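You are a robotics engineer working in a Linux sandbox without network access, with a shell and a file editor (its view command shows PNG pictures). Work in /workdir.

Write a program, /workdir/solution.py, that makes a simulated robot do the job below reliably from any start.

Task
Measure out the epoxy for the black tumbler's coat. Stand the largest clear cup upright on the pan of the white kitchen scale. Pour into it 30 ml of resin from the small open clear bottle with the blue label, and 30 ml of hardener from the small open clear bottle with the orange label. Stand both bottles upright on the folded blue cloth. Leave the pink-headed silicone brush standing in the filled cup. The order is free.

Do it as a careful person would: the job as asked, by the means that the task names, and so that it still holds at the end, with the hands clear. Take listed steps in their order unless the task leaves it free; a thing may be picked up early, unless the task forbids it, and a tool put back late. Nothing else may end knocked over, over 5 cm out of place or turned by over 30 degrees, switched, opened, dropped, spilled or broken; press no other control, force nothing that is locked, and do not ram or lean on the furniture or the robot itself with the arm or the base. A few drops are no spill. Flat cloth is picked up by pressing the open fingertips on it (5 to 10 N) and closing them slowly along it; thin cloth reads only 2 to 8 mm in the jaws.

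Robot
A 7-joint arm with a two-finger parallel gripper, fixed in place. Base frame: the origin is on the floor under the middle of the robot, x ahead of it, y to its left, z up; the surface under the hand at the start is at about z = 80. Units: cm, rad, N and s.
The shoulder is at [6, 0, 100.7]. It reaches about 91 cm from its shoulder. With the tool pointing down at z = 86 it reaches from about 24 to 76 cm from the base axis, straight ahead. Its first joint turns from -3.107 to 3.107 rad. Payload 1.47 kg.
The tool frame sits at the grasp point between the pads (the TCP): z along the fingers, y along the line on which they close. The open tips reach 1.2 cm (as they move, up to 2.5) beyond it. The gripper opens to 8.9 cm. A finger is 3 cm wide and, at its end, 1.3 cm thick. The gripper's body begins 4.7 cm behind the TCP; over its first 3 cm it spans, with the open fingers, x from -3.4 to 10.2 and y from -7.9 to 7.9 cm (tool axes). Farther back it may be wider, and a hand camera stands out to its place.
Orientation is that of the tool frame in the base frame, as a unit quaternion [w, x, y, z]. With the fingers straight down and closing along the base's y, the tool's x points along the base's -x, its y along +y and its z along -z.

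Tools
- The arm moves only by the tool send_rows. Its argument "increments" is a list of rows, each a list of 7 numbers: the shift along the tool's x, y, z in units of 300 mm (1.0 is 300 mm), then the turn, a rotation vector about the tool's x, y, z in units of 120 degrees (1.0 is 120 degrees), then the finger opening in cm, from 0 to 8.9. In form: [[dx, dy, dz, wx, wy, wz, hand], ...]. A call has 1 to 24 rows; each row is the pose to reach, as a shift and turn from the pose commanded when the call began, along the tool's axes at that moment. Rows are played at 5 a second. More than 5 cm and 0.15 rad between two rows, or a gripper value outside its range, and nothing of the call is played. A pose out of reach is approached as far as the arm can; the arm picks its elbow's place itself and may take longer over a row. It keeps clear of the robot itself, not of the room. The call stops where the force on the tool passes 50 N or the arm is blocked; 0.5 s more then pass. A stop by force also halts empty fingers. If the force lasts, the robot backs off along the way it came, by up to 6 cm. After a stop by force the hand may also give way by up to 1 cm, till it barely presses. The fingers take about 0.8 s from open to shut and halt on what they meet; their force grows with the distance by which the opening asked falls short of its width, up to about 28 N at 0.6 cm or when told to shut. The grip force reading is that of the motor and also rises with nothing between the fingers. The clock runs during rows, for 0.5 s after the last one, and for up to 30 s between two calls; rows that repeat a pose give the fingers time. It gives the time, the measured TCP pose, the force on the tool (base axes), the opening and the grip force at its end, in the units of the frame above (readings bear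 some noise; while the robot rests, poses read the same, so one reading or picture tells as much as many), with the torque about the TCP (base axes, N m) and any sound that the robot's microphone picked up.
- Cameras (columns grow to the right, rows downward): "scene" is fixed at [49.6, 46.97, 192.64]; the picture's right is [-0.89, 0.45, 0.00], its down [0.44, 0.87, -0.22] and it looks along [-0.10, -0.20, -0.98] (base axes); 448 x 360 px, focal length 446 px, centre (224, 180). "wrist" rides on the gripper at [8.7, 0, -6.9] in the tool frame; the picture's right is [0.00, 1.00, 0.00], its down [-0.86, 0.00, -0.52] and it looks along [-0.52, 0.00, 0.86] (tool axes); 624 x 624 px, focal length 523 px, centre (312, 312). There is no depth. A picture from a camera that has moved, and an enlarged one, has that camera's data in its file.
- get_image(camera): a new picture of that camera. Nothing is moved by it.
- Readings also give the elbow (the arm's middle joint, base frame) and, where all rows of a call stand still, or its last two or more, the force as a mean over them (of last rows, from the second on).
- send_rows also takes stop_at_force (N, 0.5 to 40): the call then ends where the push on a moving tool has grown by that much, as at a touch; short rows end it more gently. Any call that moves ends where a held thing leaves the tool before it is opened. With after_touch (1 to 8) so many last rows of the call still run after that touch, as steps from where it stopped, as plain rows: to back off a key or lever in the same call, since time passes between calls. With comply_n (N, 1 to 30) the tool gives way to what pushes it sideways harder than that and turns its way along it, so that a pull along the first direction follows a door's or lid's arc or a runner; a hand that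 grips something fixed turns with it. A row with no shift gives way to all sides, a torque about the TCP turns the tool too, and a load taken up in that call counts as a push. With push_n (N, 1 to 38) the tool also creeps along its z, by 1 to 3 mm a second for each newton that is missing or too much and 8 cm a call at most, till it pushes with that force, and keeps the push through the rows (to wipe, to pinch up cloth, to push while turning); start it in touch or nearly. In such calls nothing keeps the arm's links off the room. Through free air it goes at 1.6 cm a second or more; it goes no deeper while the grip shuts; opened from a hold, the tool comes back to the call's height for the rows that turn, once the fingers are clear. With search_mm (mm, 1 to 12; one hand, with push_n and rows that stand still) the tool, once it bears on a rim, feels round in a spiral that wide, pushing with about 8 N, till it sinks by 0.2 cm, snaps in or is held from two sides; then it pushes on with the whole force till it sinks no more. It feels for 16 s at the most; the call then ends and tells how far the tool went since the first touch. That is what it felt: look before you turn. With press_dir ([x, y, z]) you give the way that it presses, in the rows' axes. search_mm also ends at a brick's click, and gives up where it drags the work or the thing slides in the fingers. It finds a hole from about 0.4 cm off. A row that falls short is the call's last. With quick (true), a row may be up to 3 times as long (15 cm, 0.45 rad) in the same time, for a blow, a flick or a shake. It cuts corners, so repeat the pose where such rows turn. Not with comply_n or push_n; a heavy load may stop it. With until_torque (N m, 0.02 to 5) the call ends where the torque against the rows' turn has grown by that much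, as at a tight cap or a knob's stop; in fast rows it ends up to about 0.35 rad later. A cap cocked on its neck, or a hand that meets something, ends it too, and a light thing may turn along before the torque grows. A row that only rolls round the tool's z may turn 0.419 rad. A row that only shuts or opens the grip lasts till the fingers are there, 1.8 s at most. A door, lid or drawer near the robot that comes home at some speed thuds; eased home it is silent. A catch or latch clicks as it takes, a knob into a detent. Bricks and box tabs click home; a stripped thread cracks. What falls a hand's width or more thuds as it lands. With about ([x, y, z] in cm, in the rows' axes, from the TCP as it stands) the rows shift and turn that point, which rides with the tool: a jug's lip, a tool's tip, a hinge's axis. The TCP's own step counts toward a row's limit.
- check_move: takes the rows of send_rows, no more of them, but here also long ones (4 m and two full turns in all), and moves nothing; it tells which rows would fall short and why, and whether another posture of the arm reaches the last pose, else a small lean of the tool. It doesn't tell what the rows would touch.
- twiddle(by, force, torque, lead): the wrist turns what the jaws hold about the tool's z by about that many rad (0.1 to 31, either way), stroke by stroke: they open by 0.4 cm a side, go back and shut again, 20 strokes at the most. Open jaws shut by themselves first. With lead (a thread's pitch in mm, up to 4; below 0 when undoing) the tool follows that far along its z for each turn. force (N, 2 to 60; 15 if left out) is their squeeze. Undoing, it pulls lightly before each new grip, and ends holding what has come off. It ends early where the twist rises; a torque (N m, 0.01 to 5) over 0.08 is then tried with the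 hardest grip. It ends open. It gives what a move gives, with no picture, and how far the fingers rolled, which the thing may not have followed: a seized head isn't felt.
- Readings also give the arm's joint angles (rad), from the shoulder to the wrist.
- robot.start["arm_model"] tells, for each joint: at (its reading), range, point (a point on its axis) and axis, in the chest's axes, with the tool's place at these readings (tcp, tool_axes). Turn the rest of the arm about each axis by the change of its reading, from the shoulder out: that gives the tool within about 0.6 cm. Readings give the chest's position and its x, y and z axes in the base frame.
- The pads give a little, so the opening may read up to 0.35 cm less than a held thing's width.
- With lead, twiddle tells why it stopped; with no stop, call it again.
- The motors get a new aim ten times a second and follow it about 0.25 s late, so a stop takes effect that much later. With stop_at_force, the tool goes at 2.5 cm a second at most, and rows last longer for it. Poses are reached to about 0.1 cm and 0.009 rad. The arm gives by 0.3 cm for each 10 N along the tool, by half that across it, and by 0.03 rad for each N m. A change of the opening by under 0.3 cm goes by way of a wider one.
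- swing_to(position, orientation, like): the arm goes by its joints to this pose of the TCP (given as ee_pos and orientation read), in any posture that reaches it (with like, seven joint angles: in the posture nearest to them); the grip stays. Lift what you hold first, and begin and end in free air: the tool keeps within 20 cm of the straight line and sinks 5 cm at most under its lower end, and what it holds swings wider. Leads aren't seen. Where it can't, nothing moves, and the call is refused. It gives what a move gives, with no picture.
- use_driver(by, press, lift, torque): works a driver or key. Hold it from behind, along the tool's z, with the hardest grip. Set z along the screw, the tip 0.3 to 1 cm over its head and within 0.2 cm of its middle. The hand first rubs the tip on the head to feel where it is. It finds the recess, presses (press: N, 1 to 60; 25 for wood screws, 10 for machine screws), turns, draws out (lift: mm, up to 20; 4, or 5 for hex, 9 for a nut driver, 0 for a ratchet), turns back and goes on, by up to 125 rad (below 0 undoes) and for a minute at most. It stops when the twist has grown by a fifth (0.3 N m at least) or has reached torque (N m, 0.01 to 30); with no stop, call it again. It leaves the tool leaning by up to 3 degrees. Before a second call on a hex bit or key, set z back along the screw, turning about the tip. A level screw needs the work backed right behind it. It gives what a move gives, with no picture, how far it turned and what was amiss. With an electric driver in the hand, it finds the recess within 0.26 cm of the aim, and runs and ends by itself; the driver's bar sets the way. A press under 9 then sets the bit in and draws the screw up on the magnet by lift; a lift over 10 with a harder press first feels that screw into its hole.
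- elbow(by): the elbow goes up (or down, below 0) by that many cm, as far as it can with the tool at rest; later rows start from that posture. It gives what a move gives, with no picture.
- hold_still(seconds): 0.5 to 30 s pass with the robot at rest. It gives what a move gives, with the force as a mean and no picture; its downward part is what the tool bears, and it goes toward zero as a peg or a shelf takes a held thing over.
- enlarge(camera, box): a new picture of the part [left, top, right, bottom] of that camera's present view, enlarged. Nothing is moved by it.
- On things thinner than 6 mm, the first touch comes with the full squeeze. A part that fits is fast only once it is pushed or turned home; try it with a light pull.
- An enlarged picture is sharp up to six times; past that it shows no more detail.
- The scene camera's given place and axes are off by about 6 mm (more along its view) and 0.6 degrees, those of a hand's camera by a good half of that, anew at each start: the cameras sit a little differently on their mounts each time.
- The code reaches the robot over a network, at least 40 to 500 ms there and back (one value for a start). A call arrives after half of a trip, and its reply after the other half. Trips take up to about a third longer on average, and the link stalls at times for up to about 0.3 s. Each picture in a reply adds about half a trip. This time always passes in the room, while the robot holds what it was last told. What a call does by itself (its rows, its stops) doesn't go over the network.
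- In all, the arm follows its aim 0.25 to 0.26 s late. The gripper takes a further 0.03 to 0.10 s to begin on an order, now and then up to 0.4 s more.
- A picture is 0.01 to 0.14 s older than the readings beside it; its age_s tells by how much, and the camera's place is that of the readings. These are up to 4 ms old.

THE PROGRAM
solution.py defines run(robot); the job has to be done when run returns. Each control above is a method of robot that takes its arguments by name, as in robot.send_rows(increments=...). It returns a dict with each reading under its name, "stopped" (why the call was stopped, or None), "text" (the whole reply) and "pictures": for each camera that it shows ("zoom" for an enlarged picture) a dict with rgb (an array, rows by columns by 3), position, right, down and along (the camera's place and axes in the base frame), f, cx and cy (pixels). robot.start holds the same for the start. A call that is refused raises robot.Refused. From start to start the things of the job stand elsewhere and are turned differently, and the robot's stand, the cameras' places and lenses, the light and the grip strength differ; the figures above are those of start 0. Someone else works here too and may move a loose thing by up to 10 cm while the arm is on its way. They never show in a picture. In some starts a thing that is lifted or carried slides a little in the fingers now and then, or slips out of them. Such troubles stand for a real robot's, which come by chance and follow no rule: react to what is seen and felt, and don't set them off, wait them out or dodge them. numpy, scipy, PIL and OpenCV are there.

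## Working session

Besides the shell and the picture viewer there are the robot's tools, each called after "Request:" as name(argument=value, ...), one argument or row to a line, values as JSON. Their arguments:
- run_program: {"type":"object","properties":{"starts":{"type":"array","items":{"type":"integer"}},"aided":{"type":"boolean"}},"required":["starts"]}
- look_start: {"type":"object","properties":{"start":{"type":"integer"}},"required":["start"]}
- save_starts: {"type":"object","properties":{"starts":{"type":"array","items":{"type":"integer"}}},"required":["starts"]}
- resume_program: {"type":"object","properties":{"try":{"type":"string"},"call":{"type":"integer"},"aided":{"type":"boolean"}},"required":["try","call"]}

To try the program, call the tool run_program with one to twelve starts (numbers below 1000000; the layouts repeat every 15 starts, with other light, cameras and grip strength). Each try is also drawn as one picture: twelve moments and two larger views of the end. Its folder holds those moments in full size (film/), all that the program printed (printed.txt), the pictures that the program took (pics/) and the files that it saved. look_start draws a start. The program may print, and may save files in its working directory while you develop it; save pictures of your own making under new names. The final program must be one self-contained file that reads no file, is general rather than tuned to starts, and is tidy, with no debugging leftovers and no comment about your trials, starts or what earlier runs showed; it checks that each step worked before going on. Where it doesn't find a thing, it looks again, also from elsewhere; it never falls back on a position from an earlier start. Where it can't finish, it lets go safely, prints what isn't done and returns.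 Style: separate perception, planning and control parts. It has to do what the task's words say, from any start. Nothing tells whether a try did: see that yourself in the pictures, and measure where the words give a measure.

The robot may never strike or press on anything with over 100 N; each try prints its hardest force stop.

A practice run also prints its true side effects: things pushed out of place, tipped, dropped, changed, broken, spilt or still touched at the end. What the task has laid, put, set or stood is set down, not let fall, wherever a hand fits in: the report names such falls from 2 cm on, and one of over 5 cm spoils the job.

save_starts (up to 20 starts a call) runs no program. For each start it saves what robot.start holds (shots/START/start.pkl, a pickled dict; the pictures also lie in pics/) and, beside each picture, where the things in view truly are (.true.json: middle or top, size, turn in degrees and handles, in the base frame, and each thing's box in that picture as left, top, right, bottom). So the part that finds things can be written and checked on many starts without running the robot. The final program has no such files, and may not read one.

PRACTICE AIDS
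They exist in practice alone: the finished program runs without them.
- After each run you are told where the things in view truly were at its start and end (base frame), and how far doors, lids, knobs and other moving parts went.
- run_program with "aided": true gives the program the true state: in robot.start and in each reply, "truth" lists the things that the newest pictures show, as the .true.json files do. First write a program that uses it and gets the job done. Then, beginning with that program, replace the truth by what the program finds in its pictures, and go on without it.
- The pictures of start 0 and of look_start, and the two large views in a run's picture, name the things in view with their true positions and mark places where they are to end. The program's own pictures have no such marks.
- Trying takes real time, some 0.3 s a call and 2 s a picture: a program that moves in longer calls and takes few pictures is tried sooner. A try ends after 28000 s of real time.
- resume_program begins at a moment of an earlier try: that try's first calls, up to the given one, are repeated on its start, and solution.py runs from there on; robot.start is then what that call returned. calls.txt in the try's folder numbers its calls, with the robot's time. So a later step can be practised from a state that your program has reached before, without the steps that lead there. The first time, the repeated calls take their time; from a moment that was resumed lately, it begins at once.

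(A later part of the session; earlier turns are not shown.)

Request:
run_program(
  starts=[74,75,78,79,80,81,82,83],
  aided=true,
)

```text
start 74: the program ran to its end; ended at 138 s after 78 calls; force stops 0; side effects: none; picture: runs/029_start74/film.png
truly, at the start (base frame, cm): large mixing cup middle [61.0, 25.2, 84.5], turned -171.0 degrees; kitchen scale pan top [39.5, 39.5, 81.8], turned -45.0 degrees; fast resin bottle middle [25.3, 46.8, 86.9], turned 177.0 degrees; folded cleaning cloth middle [11.5, 62.1, 81.0], turned -14.0 degrees; fast hardener bottle middle [49.9, 17.3, 86.9], turned -97.0 degrees; silicone brush middle [57.1, 6.2, 80.5], turned -45.0 degrees; big cup top [61.0, 25.2, 80.4], turned -171.0 degrees; kitchen scale tare button middle [36.0, 28.2, 81.9], slid to -0.0 (shut 0.0, open 0.2); kitchen scale middle [38.2, 38.2, 80.9], turned -45.0 degrees
truly, at the end (base frame, cm): large mixing cup middle [39.6, 39.4, 86.3], turned -147.0 degrees; kitchen scale pan top [39.5, 39.5, 81.8], turned -45.0 degrees; fast resin bottle middle [25.3, 46.8, 86.9], turned 177.0 degrees; folded cleaning cloth middle [11.5, 62.1, 81.0], turned -14.0 degrees; fast hardener bottle middle [49.1, 23.0, 86.9], turned -100.0 degrees; silicone brush middle [57.1, 6.2, 80.5], turned -45.0 degrees; big cup top [39.6, 39.4, 82.2], turned -147.0 degrees; kitchen scale tare button middle [36.0, 28.2, 81.9], slid to -0.0 (shut 0.0, open 0.2); kitchen scale middle [38.2, 38.2, 80.9], turned -45.0 degrees; mixing cup middle [35.0, 66.1, 83.3], turned -49.0 degrees; turner switch middle [52.7, 67.4, 94.1], turned to -12.0 degrees (shut -12.0, open 12.0); drive socket middle [56.3, 63.9, 89.6], turned to 0.0 degrees (shut 0.0, open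 360.0)
truly, parts that move: kitchen scale tare button slides from 0 (shut) to 2 (open) mm: -0 at the start, -0 to -0 on the way, -0 at the end; turner switch turns from -12 (shut) to 12 (open) degrees: -12 at the start, -12 to -12 on the way, -12 at the end; drive socket turns from 0 (shut) to 360 (open) degrees: 0 at the start, 0 to 0 on the way, 0 at the end
lay to -119 0
laid [([61.8, 22.2, 84.5], -176.0, 0)]
result True [([39.6, 39.4, 86.3], -147.0, 0)]

start 75: the program ran to its end; ended at 284 s after 95 calls; force stops 0; side effects: none; picture: runs/029_start75/film.png
truly, at the start (base frame, cm): large mixing cup middle [67.7, 19.2, 84.5], turned -126.0 degrees; kitchen scale pan top [50.1, 35.9, 81.8], turned -45.0 degrees; fast resin bottle middle [27.9, 40.7, 86.9], turned -146.0 degrees; folded cleaning cloth middle [21.0, 57.5, 81.0], turned -122.0 degrees; fast hardener bottle middle [64.3, 29.3, 86.9], turned -47.0 degrees; silicone brush middle [67.7, 2.7, 80.5], turned -45.0 degrees; big cup top [67.7, 19.2, 80.4], turned -126.0 degrees; kitchen scale tare button middle [46.6, 24.7, 81.9], slid to -0.0 (shut 0.0, open 0.2); kitchen scale middle [48.8, 34.6, 80.9], turned -45.0 degrees; mixing cup middle [45.6, 62.6, 83.3], turned -49.0 degrees
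truly, at the end (base frame, cm): large mixing cup middle [50.5, 36.3, 86.3], turned 157.0 degrees; kitchen scale pan top [50.1, 35.9, 81.8], turned -45.0 degrees; fast resin bottle middle [27.9, 40.7, 86.9], turned -146.0 degrees; folded cleaning cloth middle [21.0, 57.5, 81.0], turned -122.0 degrees; fast hardener bottle middle [64.3, 29.3, 86.9], turned -47.0 degrees; silicone brush middle [67.7, 2.7, 80.5], turned -45.0 degrees; big cup top [50.5, 36.3, 82.2], turned 157.0 degrees; kitchen scale tare button middle [46.6, 24.7, 81.9], slid to -0.0 (shut 0.0, open 0.2); kitchen scale middle [48.8, 34.6, 80.9], turned -45.0 degrees; mixing cup middle [45.6, 62.6, 83.3], turned -49.0 degrees
truly, parts that move: kitchen scale tare button slides from 0 (shut) to 2 (open) mm: -0 at the start, -0 to -0 on the way, -0 at the end; turner switch turns from -12 (shut) to 12 (open) degrees: -12 at the start, -12 to -12 on the way, -12 at the end; drive socket turns from 0 (shut) to 360 (open) degrees: 0 at the start, 0 to 0 on the way, 0 at the end
lay to 173 4
laid [([57.2, 16.5, 83.8], -93.0, 85)]
Setback: the cup is not where it was
result True [([50.5, 36.3, 86.3], 157.0, 0)]

start 78: the program ran to its end; ended at 728 s after 266 calls; force stops 0; side effects: big cup tipped; picture: runs/029_start78/film.png
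truly, at the start (base frame, cm): large mixing cup middle [55.4, 24.0, 84.5], turned -67.0 degrees; kitchen scale pan top [46.5, 39.5, 81.8], turned -45.0 degrees; fast resin bottle middle [39.1, 52.4, 86.9], turned 12.0 degrees; folded cleaning cloth middle [18.9, 59.1, 81.0], turned -170.0 degrees; fast hardener bottle middle [60.3, 11.8, 86.9], turned 82.0 degrees; silicone brush middle [64.1, 6.2, 80.5], turned -45.0 degrees; big cup top [55.4, 24.0, 80.4], turned -67.0 degrees
truly, at the end (base frame, cm): large mixing cup middle [48.1, 25.6, 84.8], turned -91.0 degrees; kitchen scale pan top [46.5, 39.5, 81.8], turned -45.0 degrees; fast resin bottle middle [39.1, 52.4, 86.9], turned 12.0 degrees; folded cleaning cloth middle [18.9, 59.1, 81.0], turned -170.0 degrees; fast hardener bottle middle [60.3, 11.8, 86.9], turned 82.0 degrees; silicone brush middle [64.1, 6.2, 80.5], turned -45.0 degrees; big cup top [51.9, 25.4, 83.3], turned -91.0 degrees; kitchen scale tare button middle [43.1, 28.2, 81.9], slid to -0.0 (shut 0.0, open 0.2); kitchen scale middle [45.2, 38.2, 80.9], turned -45.0 degrees; mixing cup middle [42.0, 66.1, 83.3], turned -48.0 degrees
truly, parts that move: kitchen scale tare button slides from 0 (shut) to 2 (open) mm: -0 at the start, -0 to -0 on the way, -0 at the end
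lay to 138 399
laid [([48.1, 25.6, 84.8], -91.0, 68)]
Setback: the cup is not to be seen
Setback: the cup is not to be seen
result False [([48.1, 25.6, 84.8], -91.0, 68)]

start 79: the program ran to its end; ended at 146 s after 81 calls; force stops 0; side effects: none; picture: runs/029_start79/film.png
truly, at the start (base frame, cm): large mixing cup middle [80.3, 16.7, 84.5], turned 25.0 degrees; kitchen scale pan top [46.5, 39.5, 81.8], turned -45.0 degrees; fast resin bottle middle [30.5, 47.9, 86.9], turned 94.0 degrees; folded cleaning cloth middle [18.1, 61.5, 81.0], turned 142.0 degrees; fast hardener bottle middle [58.6, 25.8, 86.9], turned -71.0 degrees; silicone brush middle [64.1, 6.2, 80.5], turned -45.0 degrees; big cup top [80.3, 16.7, 80.4], turned 25.0 degrees
truly, at the end (base frame, cm): large mixing cup middle [46.5, 39.5, 86.3], turned 72.0 degrees; kitchen scale pan top [46.5, 39.5, 81.8], turned -45.0 degrees; fast resin bottle middle [30.5, 47.9, 86.9], turned 94.0 degrees; folded cleaning cloth middle [18.1, 61.5, 81.0], turned 142.0 degrees; fast hardener bottle middle [58.6, 25.8, 86.9], turned -71.0 degrees; silicone brush middle [64.1, 6.2, 80.5], turned -45.0 degrees; big cup top [46.5, 39.5, 82.2], turned 72.0 degrees; kitchen scale tare button middle [43.1, 28.2, 81.9], slid to -0.0 (shut 0.0, open 0.2); kitchen scale middle [45.2, 38.2, 80.9], turned -45.0 degrees; mixing cup middle [42.0, 66.1, 83.3], turned -48.0 degrees
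truly, parts that move: turner switch turns from -12 (shut) to 12 (open) degrees: -12 at the start, -12 to -12 on the way, -12 at the end; kitchen scale tare button slides from 0 (shut) to 2 (open) mm: -0 at the start, -0 to -0 on the way, -0 at the end; drive socket turns from 0 (shut) to 360 (open) degrees: 0 at the start, 0 to 0 on the way, 0 at the end
lay to 98 0
laid [([81.4, 18.3, 84.5], 41.0, 0)]
result True [([46.5, 39.5, 86.3], 72.0, 0)]

start 80: the program ran to its end; ended at 721 s after 184 calls; force stops 0; side effects: big cup tipped; picture: runs/029_start80/film.png
truly, at the start (base frame, cm): large mixing cup middle [73.8, -5.3, 84.5], turned 6.0 degrees; kitchen scale pan top [43.0, 28.9, 81.8], turned -45.0 degrees; fast resin bottle middle [27.3, 39.3, 86.9], turned -116.0 degrees; folded cleaning cloth middle [14.0, 50.8, 81.0], turned 45.0 degrees; fast hardener bottle middle [55.2, 8.4, 86.9], turned 54.0 degrees; silicone brush middle [60.6, -4.4, 80.5], turned -45.0 degrees; kitchen scale tare button middle [39.5, 17.6, 81.9], slid to -0.0 (shut 0.0, open 0.2); kitchen scale middle [41.7, 27.6, 80.9], turned -45.0 degrees; turner switch middle [56.2, 56.8, 94.1], turned to -12.0 degrees (shut -12.0, open 12.0); drive socket middle [59.9, 53.3, 89.6], turned to 0.0 degrees (shut 0.0, open 360.0); mixing cup middle [38.5, 55.5, 83.3], turned -48.0 degrees; turner arm middle [71.0, 42.1, 89.6], turned 135.0 degrees
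truly, at the end (base frame, cm): large mixing cup middle [63.7, -5.7, 84.3], turned 57.0 degrees; kitchen scale pan top [43.0, 28.9, 81.8], turned -45.0 degrees; fast resin bottle middle [27.3, 39.3, 86.9], turned -116.0 degrees; folded cleaning cloth middle [14.0, 50.8, 81.0], turned 45.0 degrees; fast hardener bottle middle [55.2, 8.4, 86.9], turned 54.0 degrees; silicone brush middle [60.6, -4.2, 80.5], turned -46.0 degrees; big cup top [67.6, -6.6, 83.3], turned 57.0 degrees; ink bottle cap middle [89.2, 4.9, 87.3], turned -41.0 degrees; white ink bottle middle [89.2, 4.9, 84.3], turned -41.0 degrees; ink bottle cap middle [92.8, 0.7, 87.3], turned -26.0 degrees; kitchen scale middle [41.7, 27.6, 80.9], turned -45.0 degrees; teal ink bottle middle [92.8, 0.7, 84.3], turned -26.0 degrees; ink bottle cap middle [96.8, -3.3, 87.3], turned -25.0 degrees; ink bottle cap middle [96.9, 8.8, 87.3], turned -44.0 degrees; black tumbler middle [78.9, 34.3, 89.5], turned 135.0 degrees; blue ink bottle middle [96.8, -3.3, 84.3], turned -25.0 degrees
truly, parts that move: kitchen scale tare button slides from 0 (shut) to 2 (open) mm: -0 at the start, -0 to -0 on the way, -0 at the end; turner switch turns from -12 (shut) to 12 (open) degrees: -12 at the start, -12 to -12 on the way, -12 at the end; drive socket turns from 0 (shut) to 360 (open) degrees: 0 at the start, 0 to 0 on the way, 0 at the end
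lay to 177 3
laid [([63.7, -5.4, 84.3], 55.0, 76)]
Setback: the cup is not where it was
Setback: the scale is not where it was
Setback: the arm fell short of its aim
Setback: the arm fell short of its aim
Setback: the arm fell short of its aim
result False [([63.7, -5.7, 84.3], 57.0, 77)]

start 81: the program ran to its end; ended at 81 s after 38 calls; force stops 0; side effects: none; picture: runs/029_start81/film.png
truly, at the start (base frame, cm): large mixing cup middle [60.3, 16.1, 84.5], turned -69.0 degrees; kitchen scale pan top [43.0, 28.9, 81.8], turned -45.0 degrees; fast resin bottle middle [22.0, 35.5, 86.9], turned 171.0 degrees; folded cleaning cloth middle [11.2, 50.0, 81.0], turned -42.0 degrees; fast hardener bottle middle [72.1, 7.2, 86.9], turned -75.0 degrees; silicone brush middle [60.6, -4.4, 80.5], turned -45.0 degrees; big cup top [60.3, 16.1, 80.4], turned -69.0 degrees; kitchen scale middle [41.7, 27.6, 80.9], turned -45.0 degrees; turner switch middle [56.2, 56.8, 94.1], turned to -12.0 degrees (shut -12.0, open 12.0); kitchen scale tare button middle [39.5, 17.6, 81.9], slid to -0.0 (shut 0.0, open 0.2); mixing cup middle [38.5, 55.5, 83.3], turned -48.0 degrees; drive socket middle [59.9, 53.3, 89.6], turned to 0.0 degrees (shut 0.0, open 360.0); mixing cup middle [33.2, 62.2, 83.3], turned -63.0 degrees
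truly, at the end (base frame, cm): large mixing cup middle [56.9, 22.4, 84.5], turned -68.0 degrees; kitchen scale pan top [43.0, 28.9, 81.8], turned -45.0 degrees; fast resin bottle middle [22.0, 35.5, 86.9], turned 171.0 degrees; folded cleaning cloth middle [11.2, 50.0, 81.0], turned -42.0 degrees; fast hardener bottle middle [72.1, 7.2, 86.9], turned -75.0 degrees; silicone brush middle [60.6, -4.4, 80.5], turned -45.0 degrees; kitchen scale tare button middle [39.5, 17.6, 81.9], slid to -0.0 (shut 0.0, open 0.2); kitchen scale middle [41.7, 27.6, 80.9], turned -45.0 degrees; turner arm middle [71.0, 42.1, 89.6], turned 135.0 degrees; black tumbler middle [78.9, 34.3, 89.5], turned 135.0 degrees; parchment sheet middle [83.1, 32.1, 80.1]; cup turner middle [64.7, 48.3, 86.9], turned -45.0 degrees; drive socket middle [59.9, 53.3, 89.6], turned to 0.0 degrees (shut 0.0, open 360.0); ink bottle cap middle [89.2, 4.9, 87.3], turned -41.0 degrees; white ink bottle middle [89.2, 4.9, 84.3], turned -41.0 degrees; turner switch middle [56.2, 56.8, 94.1], turned to -12.0 degrees (shut -12.0, open 12.0)
truly, parts that move: turner switch turns from -12 (shut) to 12 (open) degrees: -12 at the start, -12 to -12 on the way, -12 at the end; kitchen scale tare button slides from 0 (shut) to 2 (open) mm: -0 at the start, -0 to -0 on the way, -0 at the end; drive socket turns from 0 (shut) to 360 (open) degrees: 0 at the start, 0 to 0 on the way, 0 at the end
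Traceback (most recent call last):
  File "solution.py", line 1525, in run
    try: _run(_Robot(robot))
         ~~~~^^^^^^^^^^^^^^^
  File "solution.py", line 1537, in _run
    ap=job.reach_for('cup',cup_grasps); cup=job.world.things['cup']; arm.settle(ap.pose,step=1.5); job.take('cup',ap,ON_RIM)
  File "solution.py", line 1162, in reach_for
    correction = self.drift(name, sighting)
  File "solution.py", line 1498, in g
    r=f(self,*a,**k)
  File "solution.py", line 1149, in drift
    raise Setback(f'the {name} has been moved')
<run_path>.Setback: the cup has been moved

start 82: the program ran to its end; ended at 164 s after 80 calls; force stops 0; side effects: none; picture: runs/029_start82/film.png
truly, at the start (base frame, cm): large mixing cup middle [60.1, 21.8, 84.5], turned 99.0 degrees; kitchen scale pan top [43.0, 35.9, 81.8], turned -45.0 degrees; fast resin bottle middle [21.8, 42.8, 86.9], turned -21.0 degrees; folded cleaning cloth middle [16.3, 58.7, 81.0], turned -45.0 degrees; fast hardener bottle middle [70.7, 10.9, 86.9], turned -28.0 degrees; silicone brush middle [60.6, 2.7, 80.5], turned -45.0 degrees; big cup top [60.1, 21.8, 80.4], turned 99.0 degrees; kitchen scale middle [41.7, 34.6, 80.9], turned -45.0 degrees; kitchen scale tare button middle [39.5, 24.7, 81.9], slid to -0.0 (shut 0.0, open 0.2); mixing cup middle [38.5, 62.6, 83.3], turned -49.0 degrees; turner switch middle [56.3, 63.9, 94.1], turned to -12.0 degrees (shut -12.0, open 12.0)
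truly, at the end (base frame, cm): large mixing cup middle [42.8, 36.0, 86.3], turned 122.0 degrees; kitchen scale pan top [43.0, 35.9, 81.8], turned -45.0 degrees; fast resin bottle middle [21.8, 42.8, 86.9], turned -21.0 degrees; folded cleaning cloth middle [16.3, 58.7, 81.0], turned -45.0 degrees; fast hardener bottle middle [70.7, 10.9, 86.9], turned -28.0 degrees; silicone brush middle [60.6, 2.7, 80.5], turned -45.0 degrees; big cup top [42.8, 36.0, 82.2], turned 122.0 degrees; kitchen scale tare button middle [39.5, 24.7, 81.9], slid to -0.0 (shut 0.0, open 0.2); kitchen scale middle [41.7, 34.6, 80.9], turned -45.0 degrees; mixing cup middle [38.5, 62.6, 83.3], turned -49.0 degrees; turner switch middle [56.3, 63.9, 94.1], turned to -12.0 degrees (shut -12.0, open 12.0); drive socket middle [59.9, 60.3, 89.6], turned to 0.0 degrees (shut 0.0, open 360.0)
truly, parts that move: kitchen scale tare button slides from 0 (shut) to 2 (open) mm: -0 at the start, -0 to -0 on the way, -0 at the end; turner switch turns from -12 (shut) to 12 (open) degrees: -12 at the start, -12 to -12 on the way, -12 at the end; drive socket turns from 0 (shut) to 360 (open) degrees: 0 at the start, 0 to 0 on the way, 0 at the end
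lay to -113 4
laid [([60.5, 21.7, 84.5], 100.0, 0)]
result True [([42.8, 36.0, 86.3], 122.0, 0)]

start 83: the program ran to its end; ended at 159 s after 84 calls; force stops 0; side effects: none; picture: runs/029_start83/film.png
truly, at the start (base frame, cm): large mixing cup middle [75.8, 17.7, 84.5], turned 151.0 degrees; kitchen scale pan top [46.5, 39.5, 81.8], turned -45.0 degrees; fast resin bottle middle [40.6, 54.8, 86.9], turned 115.0 degrees; folded cleaning cloth middle [20.6, 59.3, 81.0], turned 115.0 degrees; fast hardener bottle middle [48.8, 20.0, 86.9], turned -36.0 degrees; silicone brush middle [64.1, 6.2, 80.5], turned -45.0 degrees; big cup top [75.8, 17.7, 80.4], turned 151.0 degrees
truly, at the end (base frame, cm): large mixing cup middle [46.5, 39.6, 86.3], turned 175.0 degrees; kitchen scale pan top [46.5, 39.5, 81.8], turned -45.0 degrees; fast resin bottle middle [40.6, 54.8, 86.9], turned 115.0 degrees; folded cleaning cloth middle [20.6, 59.3, 81.0], turned 115.0 degrees; fast hardener bottle middle [48.8, 20.0, 86.9], turned -36.0 degrees; silicone brush middle [64.1, 6.2, 80.5], turned -45.0 degrees; big cup top [46.5, 39.6, 82.2], turned 175.0 degrees; kitchen scale tare button middle [43.1, 28.2, 81.9], slid to -0.0 (shut 0.0, open 0.2); kitchen scale middle [45.2, 38.2, 80.9], turned -45.0 degrees; mixing cup middle [42.0, 66.1, 83.3], turned -48.0 degrees
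truly, parts that move: kitchen scale tare button slides from 0 (shut) to 2 (open) mm: -0 at the start, -0 to -0 on the way, -0 at the end; turner switch turns from -12 (shut) to 12 (open) degrees: -12 at the start, -12 to -12 on the way, -12 at the end; drive socket turns from 0 (shut) to 360 (open) degrees: 0 at the start, 0 to 0 on the way, 0 at the end
lay to 108 10
laid [([76.2, 18.8, 84.5], 147.0, 0)]
result True [([46.5, 39.6, 86.3], 175.0, 0)]
```

```bash
cd /workdir; for s in 75 78 80; do mkdir -p dev/data/029_$s; cp runs/029_start$s/log.txt dev/data/029_$s/; done; cp -r runs/029_start78/pics dev/data/029_78/;  cp -r runs/029_start80/pics dev/data/029_80/; grep -v "check " runs/029_start75/log.txt | awk '/> make_safe/{f=1} f' | cut -c1-190 | sed -e 's/array//g' | head -75
```

```text
> make_safe
> cup_is_on_pan
  #49 swing n=0 t=91.6 p=[40.5, 26.94, 106.06] o=3.52 F=[0.0, -0.2, 0.3] q=[-0.24 -0.74  0.74  2.42  0.78  0.86 -0.57]  
  #50 elbow n=0 t=93.2 p=[40.55, 26.93, 105.98] o=3.52 F=[-0.6, -0.3, 0.0] q=[ 0.42 -0.54  0.21  2.47  0.2   0.66 -0.14]  
  #51 send_ n=2 t=94.9 p=[40.54, 26.94, 105.95] o=8.85 F=[-0.1, -0.2, -0.3] q=[ 0.42 -0.54  0.21  2.47  0.2   0.66 -0.15]  
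  #52 image wrist
    saw scale [50.15 35.95 81.8 ] s=0.92 err=0.07  16.6s
< cup_is_on_pan False
> move_cup
  #53 swing n=0 t=114.7 p=[61.87, 17.44, 106.04] o=8.85 F=[-0.1, -0.4, 0.2] q=[ 0.28 -0.02  0.03  2.   -0.    0.61  0.01]  
  #54 image wrist
    saw cup [57.34 16.5  80.  ] s=0.67 err=0.14 | hardener [64.29 29.29 80.  ] s=1.00 err=0.02 | brush [73.04  8.2  80.  ] s=0.30 err=0.14  15.9s
  #55 swing n=0 t=133.5 p=[51.72, 14.7, 117.96] o=8.85 F=[0.0, 0.8, -0.5] q=[ 0.64 -0.39 -0.26  2.02 -0.16  0.97  0.12]  
  #56 image wrist
    saw cup [57.06 16.44 80.  ] s=0.67 err=0.15 | hardener [64.26 29.26 80.  ] s=1.00 err=0.05 | scale [50.15 35.94 81.8 ] s=0.94 err=0.06 | brush [73.04  8.12 80.  ] s=0.29 err=0.15  17.4s
> choose cup
< choose (([55.4 , 16.5 , 84.65]), 160, 0.0)
  #58 send_ n=24 t=157.6 p=[52.75, 16.73, 104.93] o=8.85 F=[-0.5, -0.1, 0.0] q=[ 1.06 -0.24 -0.6   2.13 -0.4   0.91 -2.46]  
> drift cup
  #59 image wrist
    saw cup [57.24 16.48 80.  ] s=0.59 err=0.05 (of ('cup',)) 14.0s
< drift [0.18 0.04 0.  ]
  #60 send_ n=4 t=173.6 p=[53.1, 16.31, 91.72] o=8.85 F=[0.4, 0.0, 0.8] q=[ 1.02 -0.05 -0.66  2.36 -0.37  0.49 -2.45]  
  #61 send_ n=1 t=174.5 p=[52.87, 16.67, 91.03] o=8.85 F=[0.6, -0.4, 0.6] q=[ 1.02 -0.03 -0.65  2.37 -0.39  0.47 -2.42]  
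> drift cup
  #62 image wrist
    saw  (of ('cup',)) 9.0s
> doubt cup
> make_safe
  #63 send_ n=6 t=186.6 p=[52.88, 16.68, 104.64] o=8.85 F=[0.4, 0.3, -0.2] q=[ 0.88  0.36 -0.74  1.41  0.29  1.72 -2.97]  
> cup_is_on_pan
  #64 swing n=0 t=190.2 p=[40.27, 27.0, 106.03] o=8.85 F=[0.9, -0.7, 0.0] q=[-0.24 -0.75  0.74  2.43  0.78  0.87 -0.57]  
  #65 elbow n=0 t=191.7 p=[40.27, 26.96, 106.04] o=8.85 F=[0.4, -0.1, 0.6] q=[ 0.37 -0.55  0.26  2.47  0.25  0.67 -0.19]  
  #66 image wrist
    saw scale [50.23 35.92 81.8 ] s=0.92 err=0.13  13.3s
< cup_is_on_pan False
> move_cup
  #67 swing n=0 t=207.8 p=[51.56, 14.64, 106.06] o=8.85 F=[-0.6, 0.0, 0.4] q=[ 1.12 -0.51 -0.72  2.33 -0.56  0.72  0.41]  
  #68 elbow n=0 t=209.2 p=[51.52, 14.59, 106.0] o=8.85 F=[0.3, -0.1, 0.3] q=[ 0.57 -0.39 -0.24  2.35 -0.16  0.63  0.12]  
  #69 image wrist
    saw cup [57.17 16.46 80.  ] s=0.75 err=0.05 | hardener [64.27 29.26 80.  ] s=1.00 err=0.05 | brush [73.06  8.15 80.  ] s=0.30 err=0.12  11.2s
> choose cup
< choose (([55.53, 16.52, 84.54]), 160, 0.0)
  #71 send_ n=24 t=226.9 p=[53.17, 16.59, 105.02] o=8.85 F=[-0.2, -0.2, 1.2] q=[ 1.01 -0.21 -0.57  2.09 -0.34  0.93 -2.51]  
> drift cup
  #72 image wrist
    saw cup [57.25 16.43 80.  ] s=0.61 err=0.09 (of ('cup',)) 9.8s
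< drift [ 0.07 -0.04  0.  ]
  #73 send_ n=4 t=238.6 p=[53.04, 16.8, 91.07] o=8.85 F=[-0.9, -0.6, 0.5] q=[ 0.97 -0.01 -0.6   2.34 -0.31  0.51 -2.49]  
  #74 send_ n=1 t=239.5 p=[53.21, 16.66, 91.07] o=8.85 F=[-0.3, 0.3, 0.7] q=[ 0.97 -0.01 -0.6   2.33 -0.28  0.51 -2.51]  
> drift cup
  #75 image wrist
    saw  (of ('cup',)) 6.3s
> doubt cup
< drift [ 0.07 -0.04  0.  ]
  #76 send_ n=2 t=247.4 p=[54.25, 16.36, 88.43] o=8.85 F=[-0.1, 0.4, 0.7] q=[ 0.95  0.08 -0.6   2.33 -0.2   0.42 -2.58]  
  #77 send_ n=1 t=248.3 p=[54.26, 16.49, 88.61] o=8.85 F=[0.7, -0.4, 1.1] q=[ 0.95  0.08 -0.59  2.33 -0.2   0.43 -2.59]  
> drift cup
  #78 image wrist
    saw  (of ('cup',)) 2.9s
> doubt cup
< drift [ 0.07 -0.04  0.  ]
  #79 send_ n=3 t=253.0 p=[55.59, 16.38, 84.52] o=8.85 F=[-0.1, -0.1, -0.5] q=[ 0.96  0.23 -0.61  2.32 -0.03  0.3  -2.7 ]  
> take cup
  #80 send_ n=2 t=254.5 p=[55.54, 16.32, 84.63] o=7.56 F=[-1.1, -1.6, 2.5] q=[ 0.96  0.23 -0.62  2.33 -0.04  0.3  -2.69]  
> lift
    TRUE large mixing cup [57.3 16.4 83.8] -> [57.3 16.3 85.8] -91.0 85
  #81 send_ n=2 t=255.8 p=[55.58, 16.3, 86.62] o=7.55 F=[-1.0, -0.8, 0.3] q=[ 0.98  0.17 -0.64  2.31 -0.09  0.36 -2.66]  
    TRUE large mixing cup [57.3 16.3 85.8] -> [ 56.8  16.5 103.9] -93.0 85
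  #82 send_ n=8 t=258.1 p=[55.55, 16.5, 104.87] o=7.34 F=[0.5, 0.6, 0.0] q=[ 0.99 -0.12 -0.6   2.02 -0.27  0.92 -2.58]  
    TRUE large mixing cup [ 56.8  16.5 103.9] -> [ 37.9  24.7 106.6] 122.0 56
  #83 send_ n=21 t=263.2 p=[38.29, 25.01, 108.11] o=7.34 F=[0.6, 0.5, -0.2] q=[ 0.93 -0.37 -0.23  2.11 -0.1   1.25  0.08]  
  #84 image wrist
    saw scale [50.22 35.91 81.8 ] s=0.93 err=0.12 (of ('scale',)) 0.4s
> choose cup
```

```bash
cd /workdir; awk '/> make_safe/{f=1} f' runs/029_start80/log.txt | cut -c1-230 | sed -e 's/array//g' | head -100
```

```text
> make_safe
> cup_is_on_pan
  #64 swing_to REFUSED it found no way there; nothing moved
  #65 send_ n=12 t=124.3 p=[38.33, 24.67, 105.86] o=3.49 F=[0.6, 0.1, -0.6] q=[-1.05 -0.79  0.98  2.1  -2.07 -1.23  2.15]  
  #66 elbow n=0 t=125.8 p=[38.36, 24.67, 105.99] o=3.49 F=[-0.2, 0.4, 0.4] q=[-0.36 -0.32  0.76  2.   -2.71 -0.87  2.72]  
  #67 send_ n=2 t=127.5 p=[38.38, 24.7, 105.98] o=8.87 F=[0.2, -0.1, 0.4] q=[-0.37 -0.32  0.76  2.   -2.71 -0.87  2.72]  
  #68 image wrist
    saw scale [42.98 28.87 81.8 ] s=0.92 err=0.04  17.3s
< cup_is_on_pan False
> move_cup
  #69 swing n=0 t=149.5 p=[67.71, -4.76, 105.97] o=8.87 F=[0.2, 0.7, -0.1] q=[-0.1   0.1   0.03  1.87 -0.    0.63 -0.  ]  
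  #70 image wrist
    saw brush [65.94  1.2  80.  ] s=0.10 err=0.10  15.1s
  #71 swing n=0 t=166.4 p=[67.71, -4.78, 117.99] o=8.87 F=[-0.4, -0.4, 0.2] q=[-0.1   0.1   0.02  1.53 -0.    0.98 -0.  ]  
  #72 image wrist
    saw hardener [55.19  8.39 80.  ] s=1.00 err=0.02 | brush [65.89  1.2  80.  ] s=0.12 err=0.08  14.5s
  #73 swing n=0 t=183.4 p=[68.88, -8.65, 108.02] o=8.87 F=[0.9, 0.1, -0.3] q=[-1.04  0.39  0.95  1.56  0.08  0.95 -0.84]  
  #74 elbow n=0 t=184.5 p=[68.88, -8.65, 108.03] o=8.87 F=[0.0, -0.3, -0.2] q=[-0.9   0.34  0.77  1.56  0.2   0.96 -0.91]  
  #75 image wrist
    saw brush [65.95  1.17 80.  ] s=0.11 err=0.13  13.9s
  #76 swing n=0 t=201.8 p=[69.49, -1.01, 108.0] o=8.87 F=[-0.4, -0.4, -0.1] q=[ 0.7   0.33 -0.71  1.56 -0.22  0.97  0.93]  
  #77 elbow n=0 t=202.7 p=[69.49, -1.0, 107.96] o=8.87 F=[-0.7, -0.5, 0.3] q=[ 0.7   0.33 -0.71  1.56 -0.22  0.97  0.92]  
  #78 image wrist
    saw brush [65.94  1.26 80.  ] s=0.10 err=0.07  12.9s
> search
  #79 swing n=0 t=217.9 p=[10.25, 51.82, 118.01] o=8.87 F=[-0.4, 1.6, -0.1] q=[ 1.42 -0.3   0.06  2.    0.02  0.82 -0.01]  
  #80 image wrist
    saw cloth [14.  50.8 82. ] s=0.97 err=0.00  11.8s
  #81 swing n=0 t=232.4 p=[34.25, 43.71, 117.98] o=8.87 F=[0.5, 0.2, 0.0] q=[ 0.97 -0.3   0.02  2.    0.01  0.81 -0.01]  
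  #82 image wrist
    saw resin [27.23 39.26 80.  ] s=1.00 err=0.08  11.1s
  #83 swing n=0 t=245.5 p=[51.36, 25.22, 118.02] o=8.87 F=[0.1, -0.6, -0.5] q=[ 0.55 -0.3  -0.04  2.   -0.02  0.81  0.02]  
  #84 image wrist
    saw scale [42.96 28.87 81.8 ] s=0.95 err=0.05 | brush [65.8   1.73 80.  ] s=0.14 err=0.46  10.8s
  #85 swing n=0 t=258.9 p=[57.93, 1.02, 117.97] o=8.87 F=[-0.1, -0.6, 0.3] q=[ 0.02 -0.3   0.    2.    0.    0.81  0.  ]  
  #86 image wrist
    saw hardener [55.18  8.41 80.  ] s=1.00 err=0.02 | brush [65.86  1.24 80.  ] s=0.16 err=0.04  12.5s
  #87 swing n=0 t=274.0 p=[52.39, -23.56, 117.99] o=8.87 F=[0.8, 1.2, 0.2] q=[-0.45 -0.3  -0.01  2.   -0.01  0.81  0.  ]  
  #88 image wrist
    saw   16.1s
  #89 swing n=0 t=294.2 p=[-11.77, 48.93, 117.98] o=8.87 F=[0.9, 0.3, 0.4] q=[ 1.85 -0.29  0.06  1.99  0.02  0.82 -0.01]  
  #90 image wrist
    saw   15.1s
  #91 swing n=0 t=311.7 p=[2.41, 41.84, 117.91] o=8.87 F=[0.5, 0.3, -0.7] q=[ 1.04 -0.65  0.41  2.15  0.41  1.08 -0.31]  
  #92 image wrist
    saw cloth [13.72 50.57 82.  ] s=0.97 err=0.36  15.4s
  #93 swing n=0 t=329.5 p=[19.57, 39.76, 117.96] o=8.87 F=[0.4, 0.5, 0.2] q=[ 0.69 -0.64  0.37  2.15  0.36  1.06 -0.28]  
  #94 image wrist
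    saw resin [27.25 39.27 80.  ] s=1.00 err=0.06 | cloth [14.15 50.4  82.  ] s=0.97 err=0.43  13.7s
  #95 swing n=0 t=345.2 p=[36.66, 28.62, 117.98] o=8.87 F=[-0.4, 0.0, -0.5] q=[ 0.22 -0.64  0.36  2.16  0.35  1.06 -0.27]  
  #96 image wrist
    saw resin [27.25 39.28 80.  ] s=1.00 err=0.06 | scale [43.01 28.84 81.8 ] s=0.94 err=0.06  14.2s
  #97 swing n=0 t=362.1 p=[46.57, 10.98, 117.97] o=8.87 F=[0.9, 1.2, 0.1] q=[-0.28 -0.64  0.37  2.15  0.36  1.06 -0.28]  
  #98 image wrist
    saw hardener [55.21  8.41 80.  ] s=1.00 err=0.01 | scale [43.03 28.93 81.8 ] s=0.95 err=0.04 | brush [65.81  1.26 80.  ] s=0.19 err=0.07  14.1s
  #99 swing n=0 t=378.5 p=[46.88, -9.42, 117.99] o=8.87 F=[-0.2, -0.3, 0.7] q=[ 0.26 -0.62 -0.33  2.16 -0.32  1.05  0.25]  
  #100 image wrist
    saw hardener [55.18  8.41 80.  ] s=1.00 err=0.02 | cup [63.66 -5.44 80.  ] s=0.64 err=0.05  15.9s
  #101 swing n=0 t=397.2 p=[57.66, -4.89, 106.01] o=8.87 F=[0.0, 1.4, 0.7] q=[-0.08 -0.24 -0.01  2.23 -0.    0.6   0.  ]  
  #102 image wrist
    saw brush [66.03  1.42 80.  ] s=0.17 err=0.20  14.6s
  #103 swing n=0 t=413.9 p=[57.68, -4.85, 117.96] o=8.87 F=[0.4, 0.1, 0.3] q=[-0.08 -0.25 -0.01  1.9  -0.    0.94  0.  ]  
  #104 image wrist
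    saw hardener [55.18  8.43 80.  ] s=1.00 err=0.04 | brush [66.02  1.35 80.  ] s=0.17 err=0.15  14.9s
  #105 swing n=0 t=431.3 p=[58.65, -8.84, 107.99] o=8.87 F=[0.2, -1.3, 0.7] q=[ 0.62 -0.13 -0.89  1.96  0.39  0.94 -1.07]  
  #106 elbow n=0 t=432.2 p=[58.64, -8.85, 108.02] o=8.87 F=[0.4, -0.3, 0.1] q=[ 0.62 -0.13 -0.89  1.96  0.39  0.94 -1.06]  
  #107 image wrist
    saw brush [66.06  1.47 80.  ] s=0.17 err=0.26 | cup [63.62 -5.45 80.  ] s=0.55 err=0.09  13.4s
> choose cup
< choose (([62.5 , -5.36, 85.33]), 165, 2.03)
  #109 send_ n=18 t=451.5 p=[61.45, -7.44, 104.95] o=8.87 F=[-0.6, 0.0, 0.3] q=[-0.7   0.23  0.5   1.6   0.23  1.26 -3.06]  
> drift cup
  #110 image wrist
    saw cup [63.62 -5.52 80.  ] s=0.59 err=0.15 (of ('cup',)) 8.9s
< drift [ 0.   -0.07  0.  ]
  #111 send_ n=4 t=462.8 p=[61.6, -7.43, 92.1] o=8.87 F=[-0.3, 0.4, 0.1] q=[-0.86  0.36  0.69  1.86  0.13  0.92 -3.07]  
  #112 send_ n=1 t=463.7 p=[61.45, -7.49, 91.93] o=8.87 F=[-0.3, 0.3, 0.3] q=[-0.86  0.36  0.69  1.87  0.13  0.91 -3.07]  
> drift cup
  #113 image wrist
    saw  (of ('cup',)) 6.1s
> doubt cup
> make_safe
  #114 send_ n=4 t=471.6 p=[61.39, -7.55, 105.05] o=8.87 F=[-0.3, 0.0, 0.9] q=[-0.47  0.65  0.58  0.95 -0.24  1.87 -2.78]  
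> cup_is_on_pan
  #115 swing_to REFUSED it found no way there; nothing moved
  #116 send_ n=18 t=476.4 p=[38.84, 24.34, 105.85] o=8.87 F=[0.1, -0.1, 0.0] q=[-0.2  -0.83  0.66  2.5   0.77  0.91 -0.58]  
  #117 elbow n=0 t=477.8 p=[38.82, 24.42, 105.88] o=8.87 F=[0.0, -0.2, 0.5] q=[ 0.34 -0.65  0.26  2.54  0.29  0.72 -0.22]  
  #118 image wrist
    saw scale [42.92 28.9  81.8 ] s=0.94 err=0.08  12.2s
< cup_is_on_pan False
> move_cup
  #119 swing n=0 t=492.6 p=[57.57, -4.77, 106.04] o=8.87 F=[-0.5, 0.7, -0.4] q=[-0.1  -0.24  0.01  2.23  0.    0.61  0.01]  
  #120 image wrist
    saw brush [66.05  1.42 80.  ] s=0.17 err=0.22  11.5s
  #121 swing n=0 t=506.5 p=[57.67, -4.95, 117.99] o=8.87 F=[-0.4, 0.4, 0.9] q=[-0.1  -0.25  0.    1.9   0.    0.95 -0.  ]  
  #122 image wrist
    saw hardener [55.18  8.41 80.  ] s=1.00 err=0.02 | brush [65.95  1.37 80.  ] s=0.17 err=0.12  14.8s
  #123 swing n=0 t=524.0 p=[58.69, -8.91, 107.98] o=8.87 F=[-0.9, -0.2, -0.2] q=[ 0.64 -0.13 -0.9   1.96  0.38  0.94 -1.06]  
  #124 elbow n=0 t=524.9 p=[58.68, -8.9, 108.0] o=8.87 F=[0.3, -0.5, 1.0] q=[ 0.64 -0.13 -0.9   1.96  0.38  0.94 -1.05]  
  #125 image wrist
```

```bash
cd /workdir; awk '/#125 image/{f=1} f' runs/029_start80/log.txt | cut -c1-200 | sed -e 's/array//g' | head -70; python3 -c "
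import cv2,glob,numpy as np
a=sorted(glob.glob('dev/data/029_80/pics/*wrist.png'))[14:26:2]; b=sorted(glob.glob('dev/data/029_78/pics/*wrist.png'))[15:21]
im=[cv2.resize(cv2.imread(f),(400,400)) for f in a+b]
for i,k in zip(im,a+b): cv2.putText(i,k[13:24],(5,20),0,0.7,(0,0,255),2)
cv2.imwrite('view/l77.png',np.vstack([np.hstack(im[i:i+4]) for i in (0,4,8)]))"
```

```text
  #125 image wrist
    saw brush [66.11  1.46 80.  ] s=0.17 err=0.29 | cup [63.61 -5.44 80.  ] s=0.56 err=0.10  14.1s
> choose cup
< choose (([62.49, -5.36, 85.33]), 165, 2.03)
  #127 send_ n=18 t=544.2 p=[61.44, -7.54, 105.02] o=8.87 F=[-0.9, 0.1, -0.6] q=[-0.74  0.23  0.54  1.6   0.22  1.25 -3.06]  
> drift cup
  #128 image wrist
    saw  (of ('cup',)) 9.7s
> doubt cup
< drift [0. 0. 0.]
  #129 send_ n=4 t=555.5 p=[61.35, -7.15, 92.09] o=8.87 F=[-0.1, -0.2, -0.2] q=[-0.89  0.36  0.72  1.87  0.12  0.91 -3.06]  
  #130 send_ n=1 t=556.3 p=[61.52, -7.47, 91.87] o=8.87 F=[0.0, -0.2, -0.4] q=[-0.88  0.37  0.71  1.86  0.11  0.92 -3.05]  
> drift cup
  #131 image wrist
    saw  (of ('cup',)) 6.0s
> doubt cup
< drift [0. 0. 0.]
  #132 send_ n=2 t=563.6 p=[61.91, -6.75, 89.12] o=8.87 F=[-0.4, -0.2, -0.7] q=[-0.85  0.42  0.7   1.89  0.09  0.84 -3.05]  
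  #133 send_ n=1 t=564.6 p=[61.69, -6.56, 89.24] o=8.87 F=[0.0, 0.1, 0.7] q=[-0.85  0.41  0.7   1.9   0.09  0.83 -3.04]  
> drift cup
  #134 image wrist
    saw  (of ('cup',)) 4.7s
> doubt cup
< drift [0. 0. 0.]
  #135 send_ n=3 t=570.7 p=[62.48, -5.38, 85.37] o=8.87 F=[-0.5, -0.7, 0.7] q=[-0.82  0.5   0.7   1.91  0.02  0.74 -3.  ]  
> take cup
  #136 send_ n=2 t=572.5 p=[62.49, -5.34, 85.4] o=7.49 F=[0.0, 0.2, 0.4] q=[-0.82  0.5   0.7   1.91  0.02  0.74 -3.  ]  
> lift
    TRUE large mixing cup [63.8 -5.4 84.3] -> [63.9 -5.3 86.3] 54.0 76
  #137 send_ n=2 t=573.5 p=[62.64, -5.28, 87.41] o=7.49 F=[-0.1, 0.2, -0.2] q=[-0.83  0.47  0.72  1.89  0.04  0.79 -3.  ]  
    TRUE large mixing cup [63.9 -5.3 86.3] -> [ 63.8  -5.4 104. ] 54.0 76
  #138 send_ n=8 t=575.7 p=[62.46, -5.35, 105.1] o=7.49 F=[0.1, -0.4, 0.0] q=[-0.88  0.29  0.78  1.58  0.13  1.24 -2.95]  
    TRUE large mixing cup [ 63.8  -5.4 104. ] -> [ 38.5  23.5 106.5] -71.0 66
  #139 send_ n=18 t=580.1 p=[39.27, 24.1, 107.85] o=7.49 F=[-0.3, 1.4, -0.5] q=[-0.82 -0.85  0.95  2.04  0.74  1.55 -0.63]  
  #140 image wrist
    saw  (of ('scale',)) 0.1s
> doubt scale
> make_safe
  #141 hold_ n=0 t=581.5 p=[39.24, 24.17, 107.85] o=7.49 F=[-0.2, 0.6, 0.1] q=[-0.82 -0.85  0.95  2.04  0.74  1.55 -0.63]  
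    TRUE large mixing cup [ 38.4  23.6 106.5] -> [63.9 -5.4 97.9] 54.0 76
  #142 send_ n=24 t=587.1 p=[62.65, -5.34, 99.03] o=7.49 F=[-0.2, 0.1, 0.2] q=[-0.68  0.28  0.53  1.72  0.22  1.09 -3.04]  
    TRUE large mixing cup [63.9 -5.4 97.9] -> [63.7 -5.3 88. ] 55.0 76
  #143 send_ n=3 t=588.4 p=[62.42, -5.3, 89.11] o=7.49 F=[0.3, 0.7, 1.1] q=[-0.75  0.4   0.61  1.89  0.14  0.83 -3.06]  
    TRUE large mixing cup [63.7 -5.3 88. ] -> [63.7 -5.7 84.3] 55.0 77
  #144 send_ n=17 t=591.8 p=[62.42, -5.62, 85.4] o=7.49 F=[0.7, -0.6, 1.2] q=[-0.88  0.52  0.75  1.92 -0.02  0.74 -2.97] stopped in row 14: the force on the tool changed by as much as was asked; the c
  #145 send_ n=2 t=593.0 p=[62.42, -5.62, 85.4] o=8.87 F=[-0.1, 0.3, -0.2] q=[-0.88  0.52  0.75  1.92 -0.02  0.74 -2.97]  
  #146 send_ n=4 t=594.4 p=[61.29, -7.39, 91.94] o=8.87 F=[0.5, 1.7, 0.6] q=[-1.01  0.41  0.86  1.87  0.03  0.9  -3.01]  
  #147 send_ n=4 t=596.0 p=[61.42, -7.5, 105.13] o=8.87 F=[-0.1, 0.4, 0.1] q=[-0.52  0.68  0.7   0.93 -0.32  1.89 -2.75]  
> cup_is_on_pan
  #148 swing_to REFUSED it found no way there; nothing moved
  #149 send_ n=19 t=601.1 p=[38.82, 24.28, 105.85] o=8.87 F=[-0.3, -0.1, 0.4] q=[-0.16 -0.81  0.63  2.5   0.73  0.89 -0.55]  
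  #150 elbow n=0 t=602.4 p=[38.8, 24.36, 105.91] o=8.87 F=[0.2, 0.5, 0.4] q=[ 0.2  -0.68  0.37  2.53  0.41  0.74 -0.32]  
  #151 image wrist
    saw scale [43.02 28.87 81.8 ] s=0.94 err=0.03  9.6s
< cup_is_on_pan False
> move_cup
  #152 swing n=0 t=614.5 p=[57.62, -4.72, 105.95] o=8.87 F=[0.5, 0.2, -0.2] q=[-0.1  -0.24  0.01  2.24 -0.    0.6   0.  ]  
  #153 image wrist
    saw brush [66.06  1.33 80.  ] s=0.17 err=0.09  9.4s
  #154 swing n=0 t=626.2 p=[57.61, -4.88, 117.97] o=8.87 F=[-0.2, 0.0, 0.3] q=[-0.1  -0.25  0.    1.91 -0.    0.94 -0.  ]  
  #155 image wrist
    saw hardener [55.17  8.42 80.  ] s=1.00 err=0.04 | brush [65.96  1.27 80.  ] s=0.17 err=0.02  10.3s
  #156 swing n=0 t=638.9 p=[58.66, -8.89, 107.96] o=8.87 F=[0.3, -0.8, -0.1] q=[ 0.62 -0.13 -0.88  1.96  0.38  0.94 -1.06]  
  #157 elbow n=0 t=639.8 p=[58.66, -8.88, 107.98] o=8.87 F=[-0.2, 0.0, 0.6] q=[ 0.62 -0.13 -0.88  1.96  0.38  0.94 -1.06]  
  #158 image wrist
    saw brush [66.11  1.38 80.  ] s=0.17 err=0.16  9.7s
  #159 swing n=0 t=653.1 p=[59.38, -1.2, 107.93] o=8.87 F=[-0.1, -0.8, 0.0] q=[-0.91 -0.15  0.97  1.97 -0.35  0.93  1.04]  
  #160 elbow n=0 t=654.0 p=[59.38, -1.19, 107.95] o=8.87 F=[0.2, 0.4, 0.5] q=[-0.91 -0.15  0.97  1.97 -0.35  0.93  1.04]  
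  #161 image wrist
    saw hardener [55.18  8.44 80.  ] s=1.00 err=0.04 | brush [65.95  1.28 80.  ] s=0.16 err=0.03 | cup [63.66 -5.52 80.  ] s=0.57 err=0.09  10.5s
```

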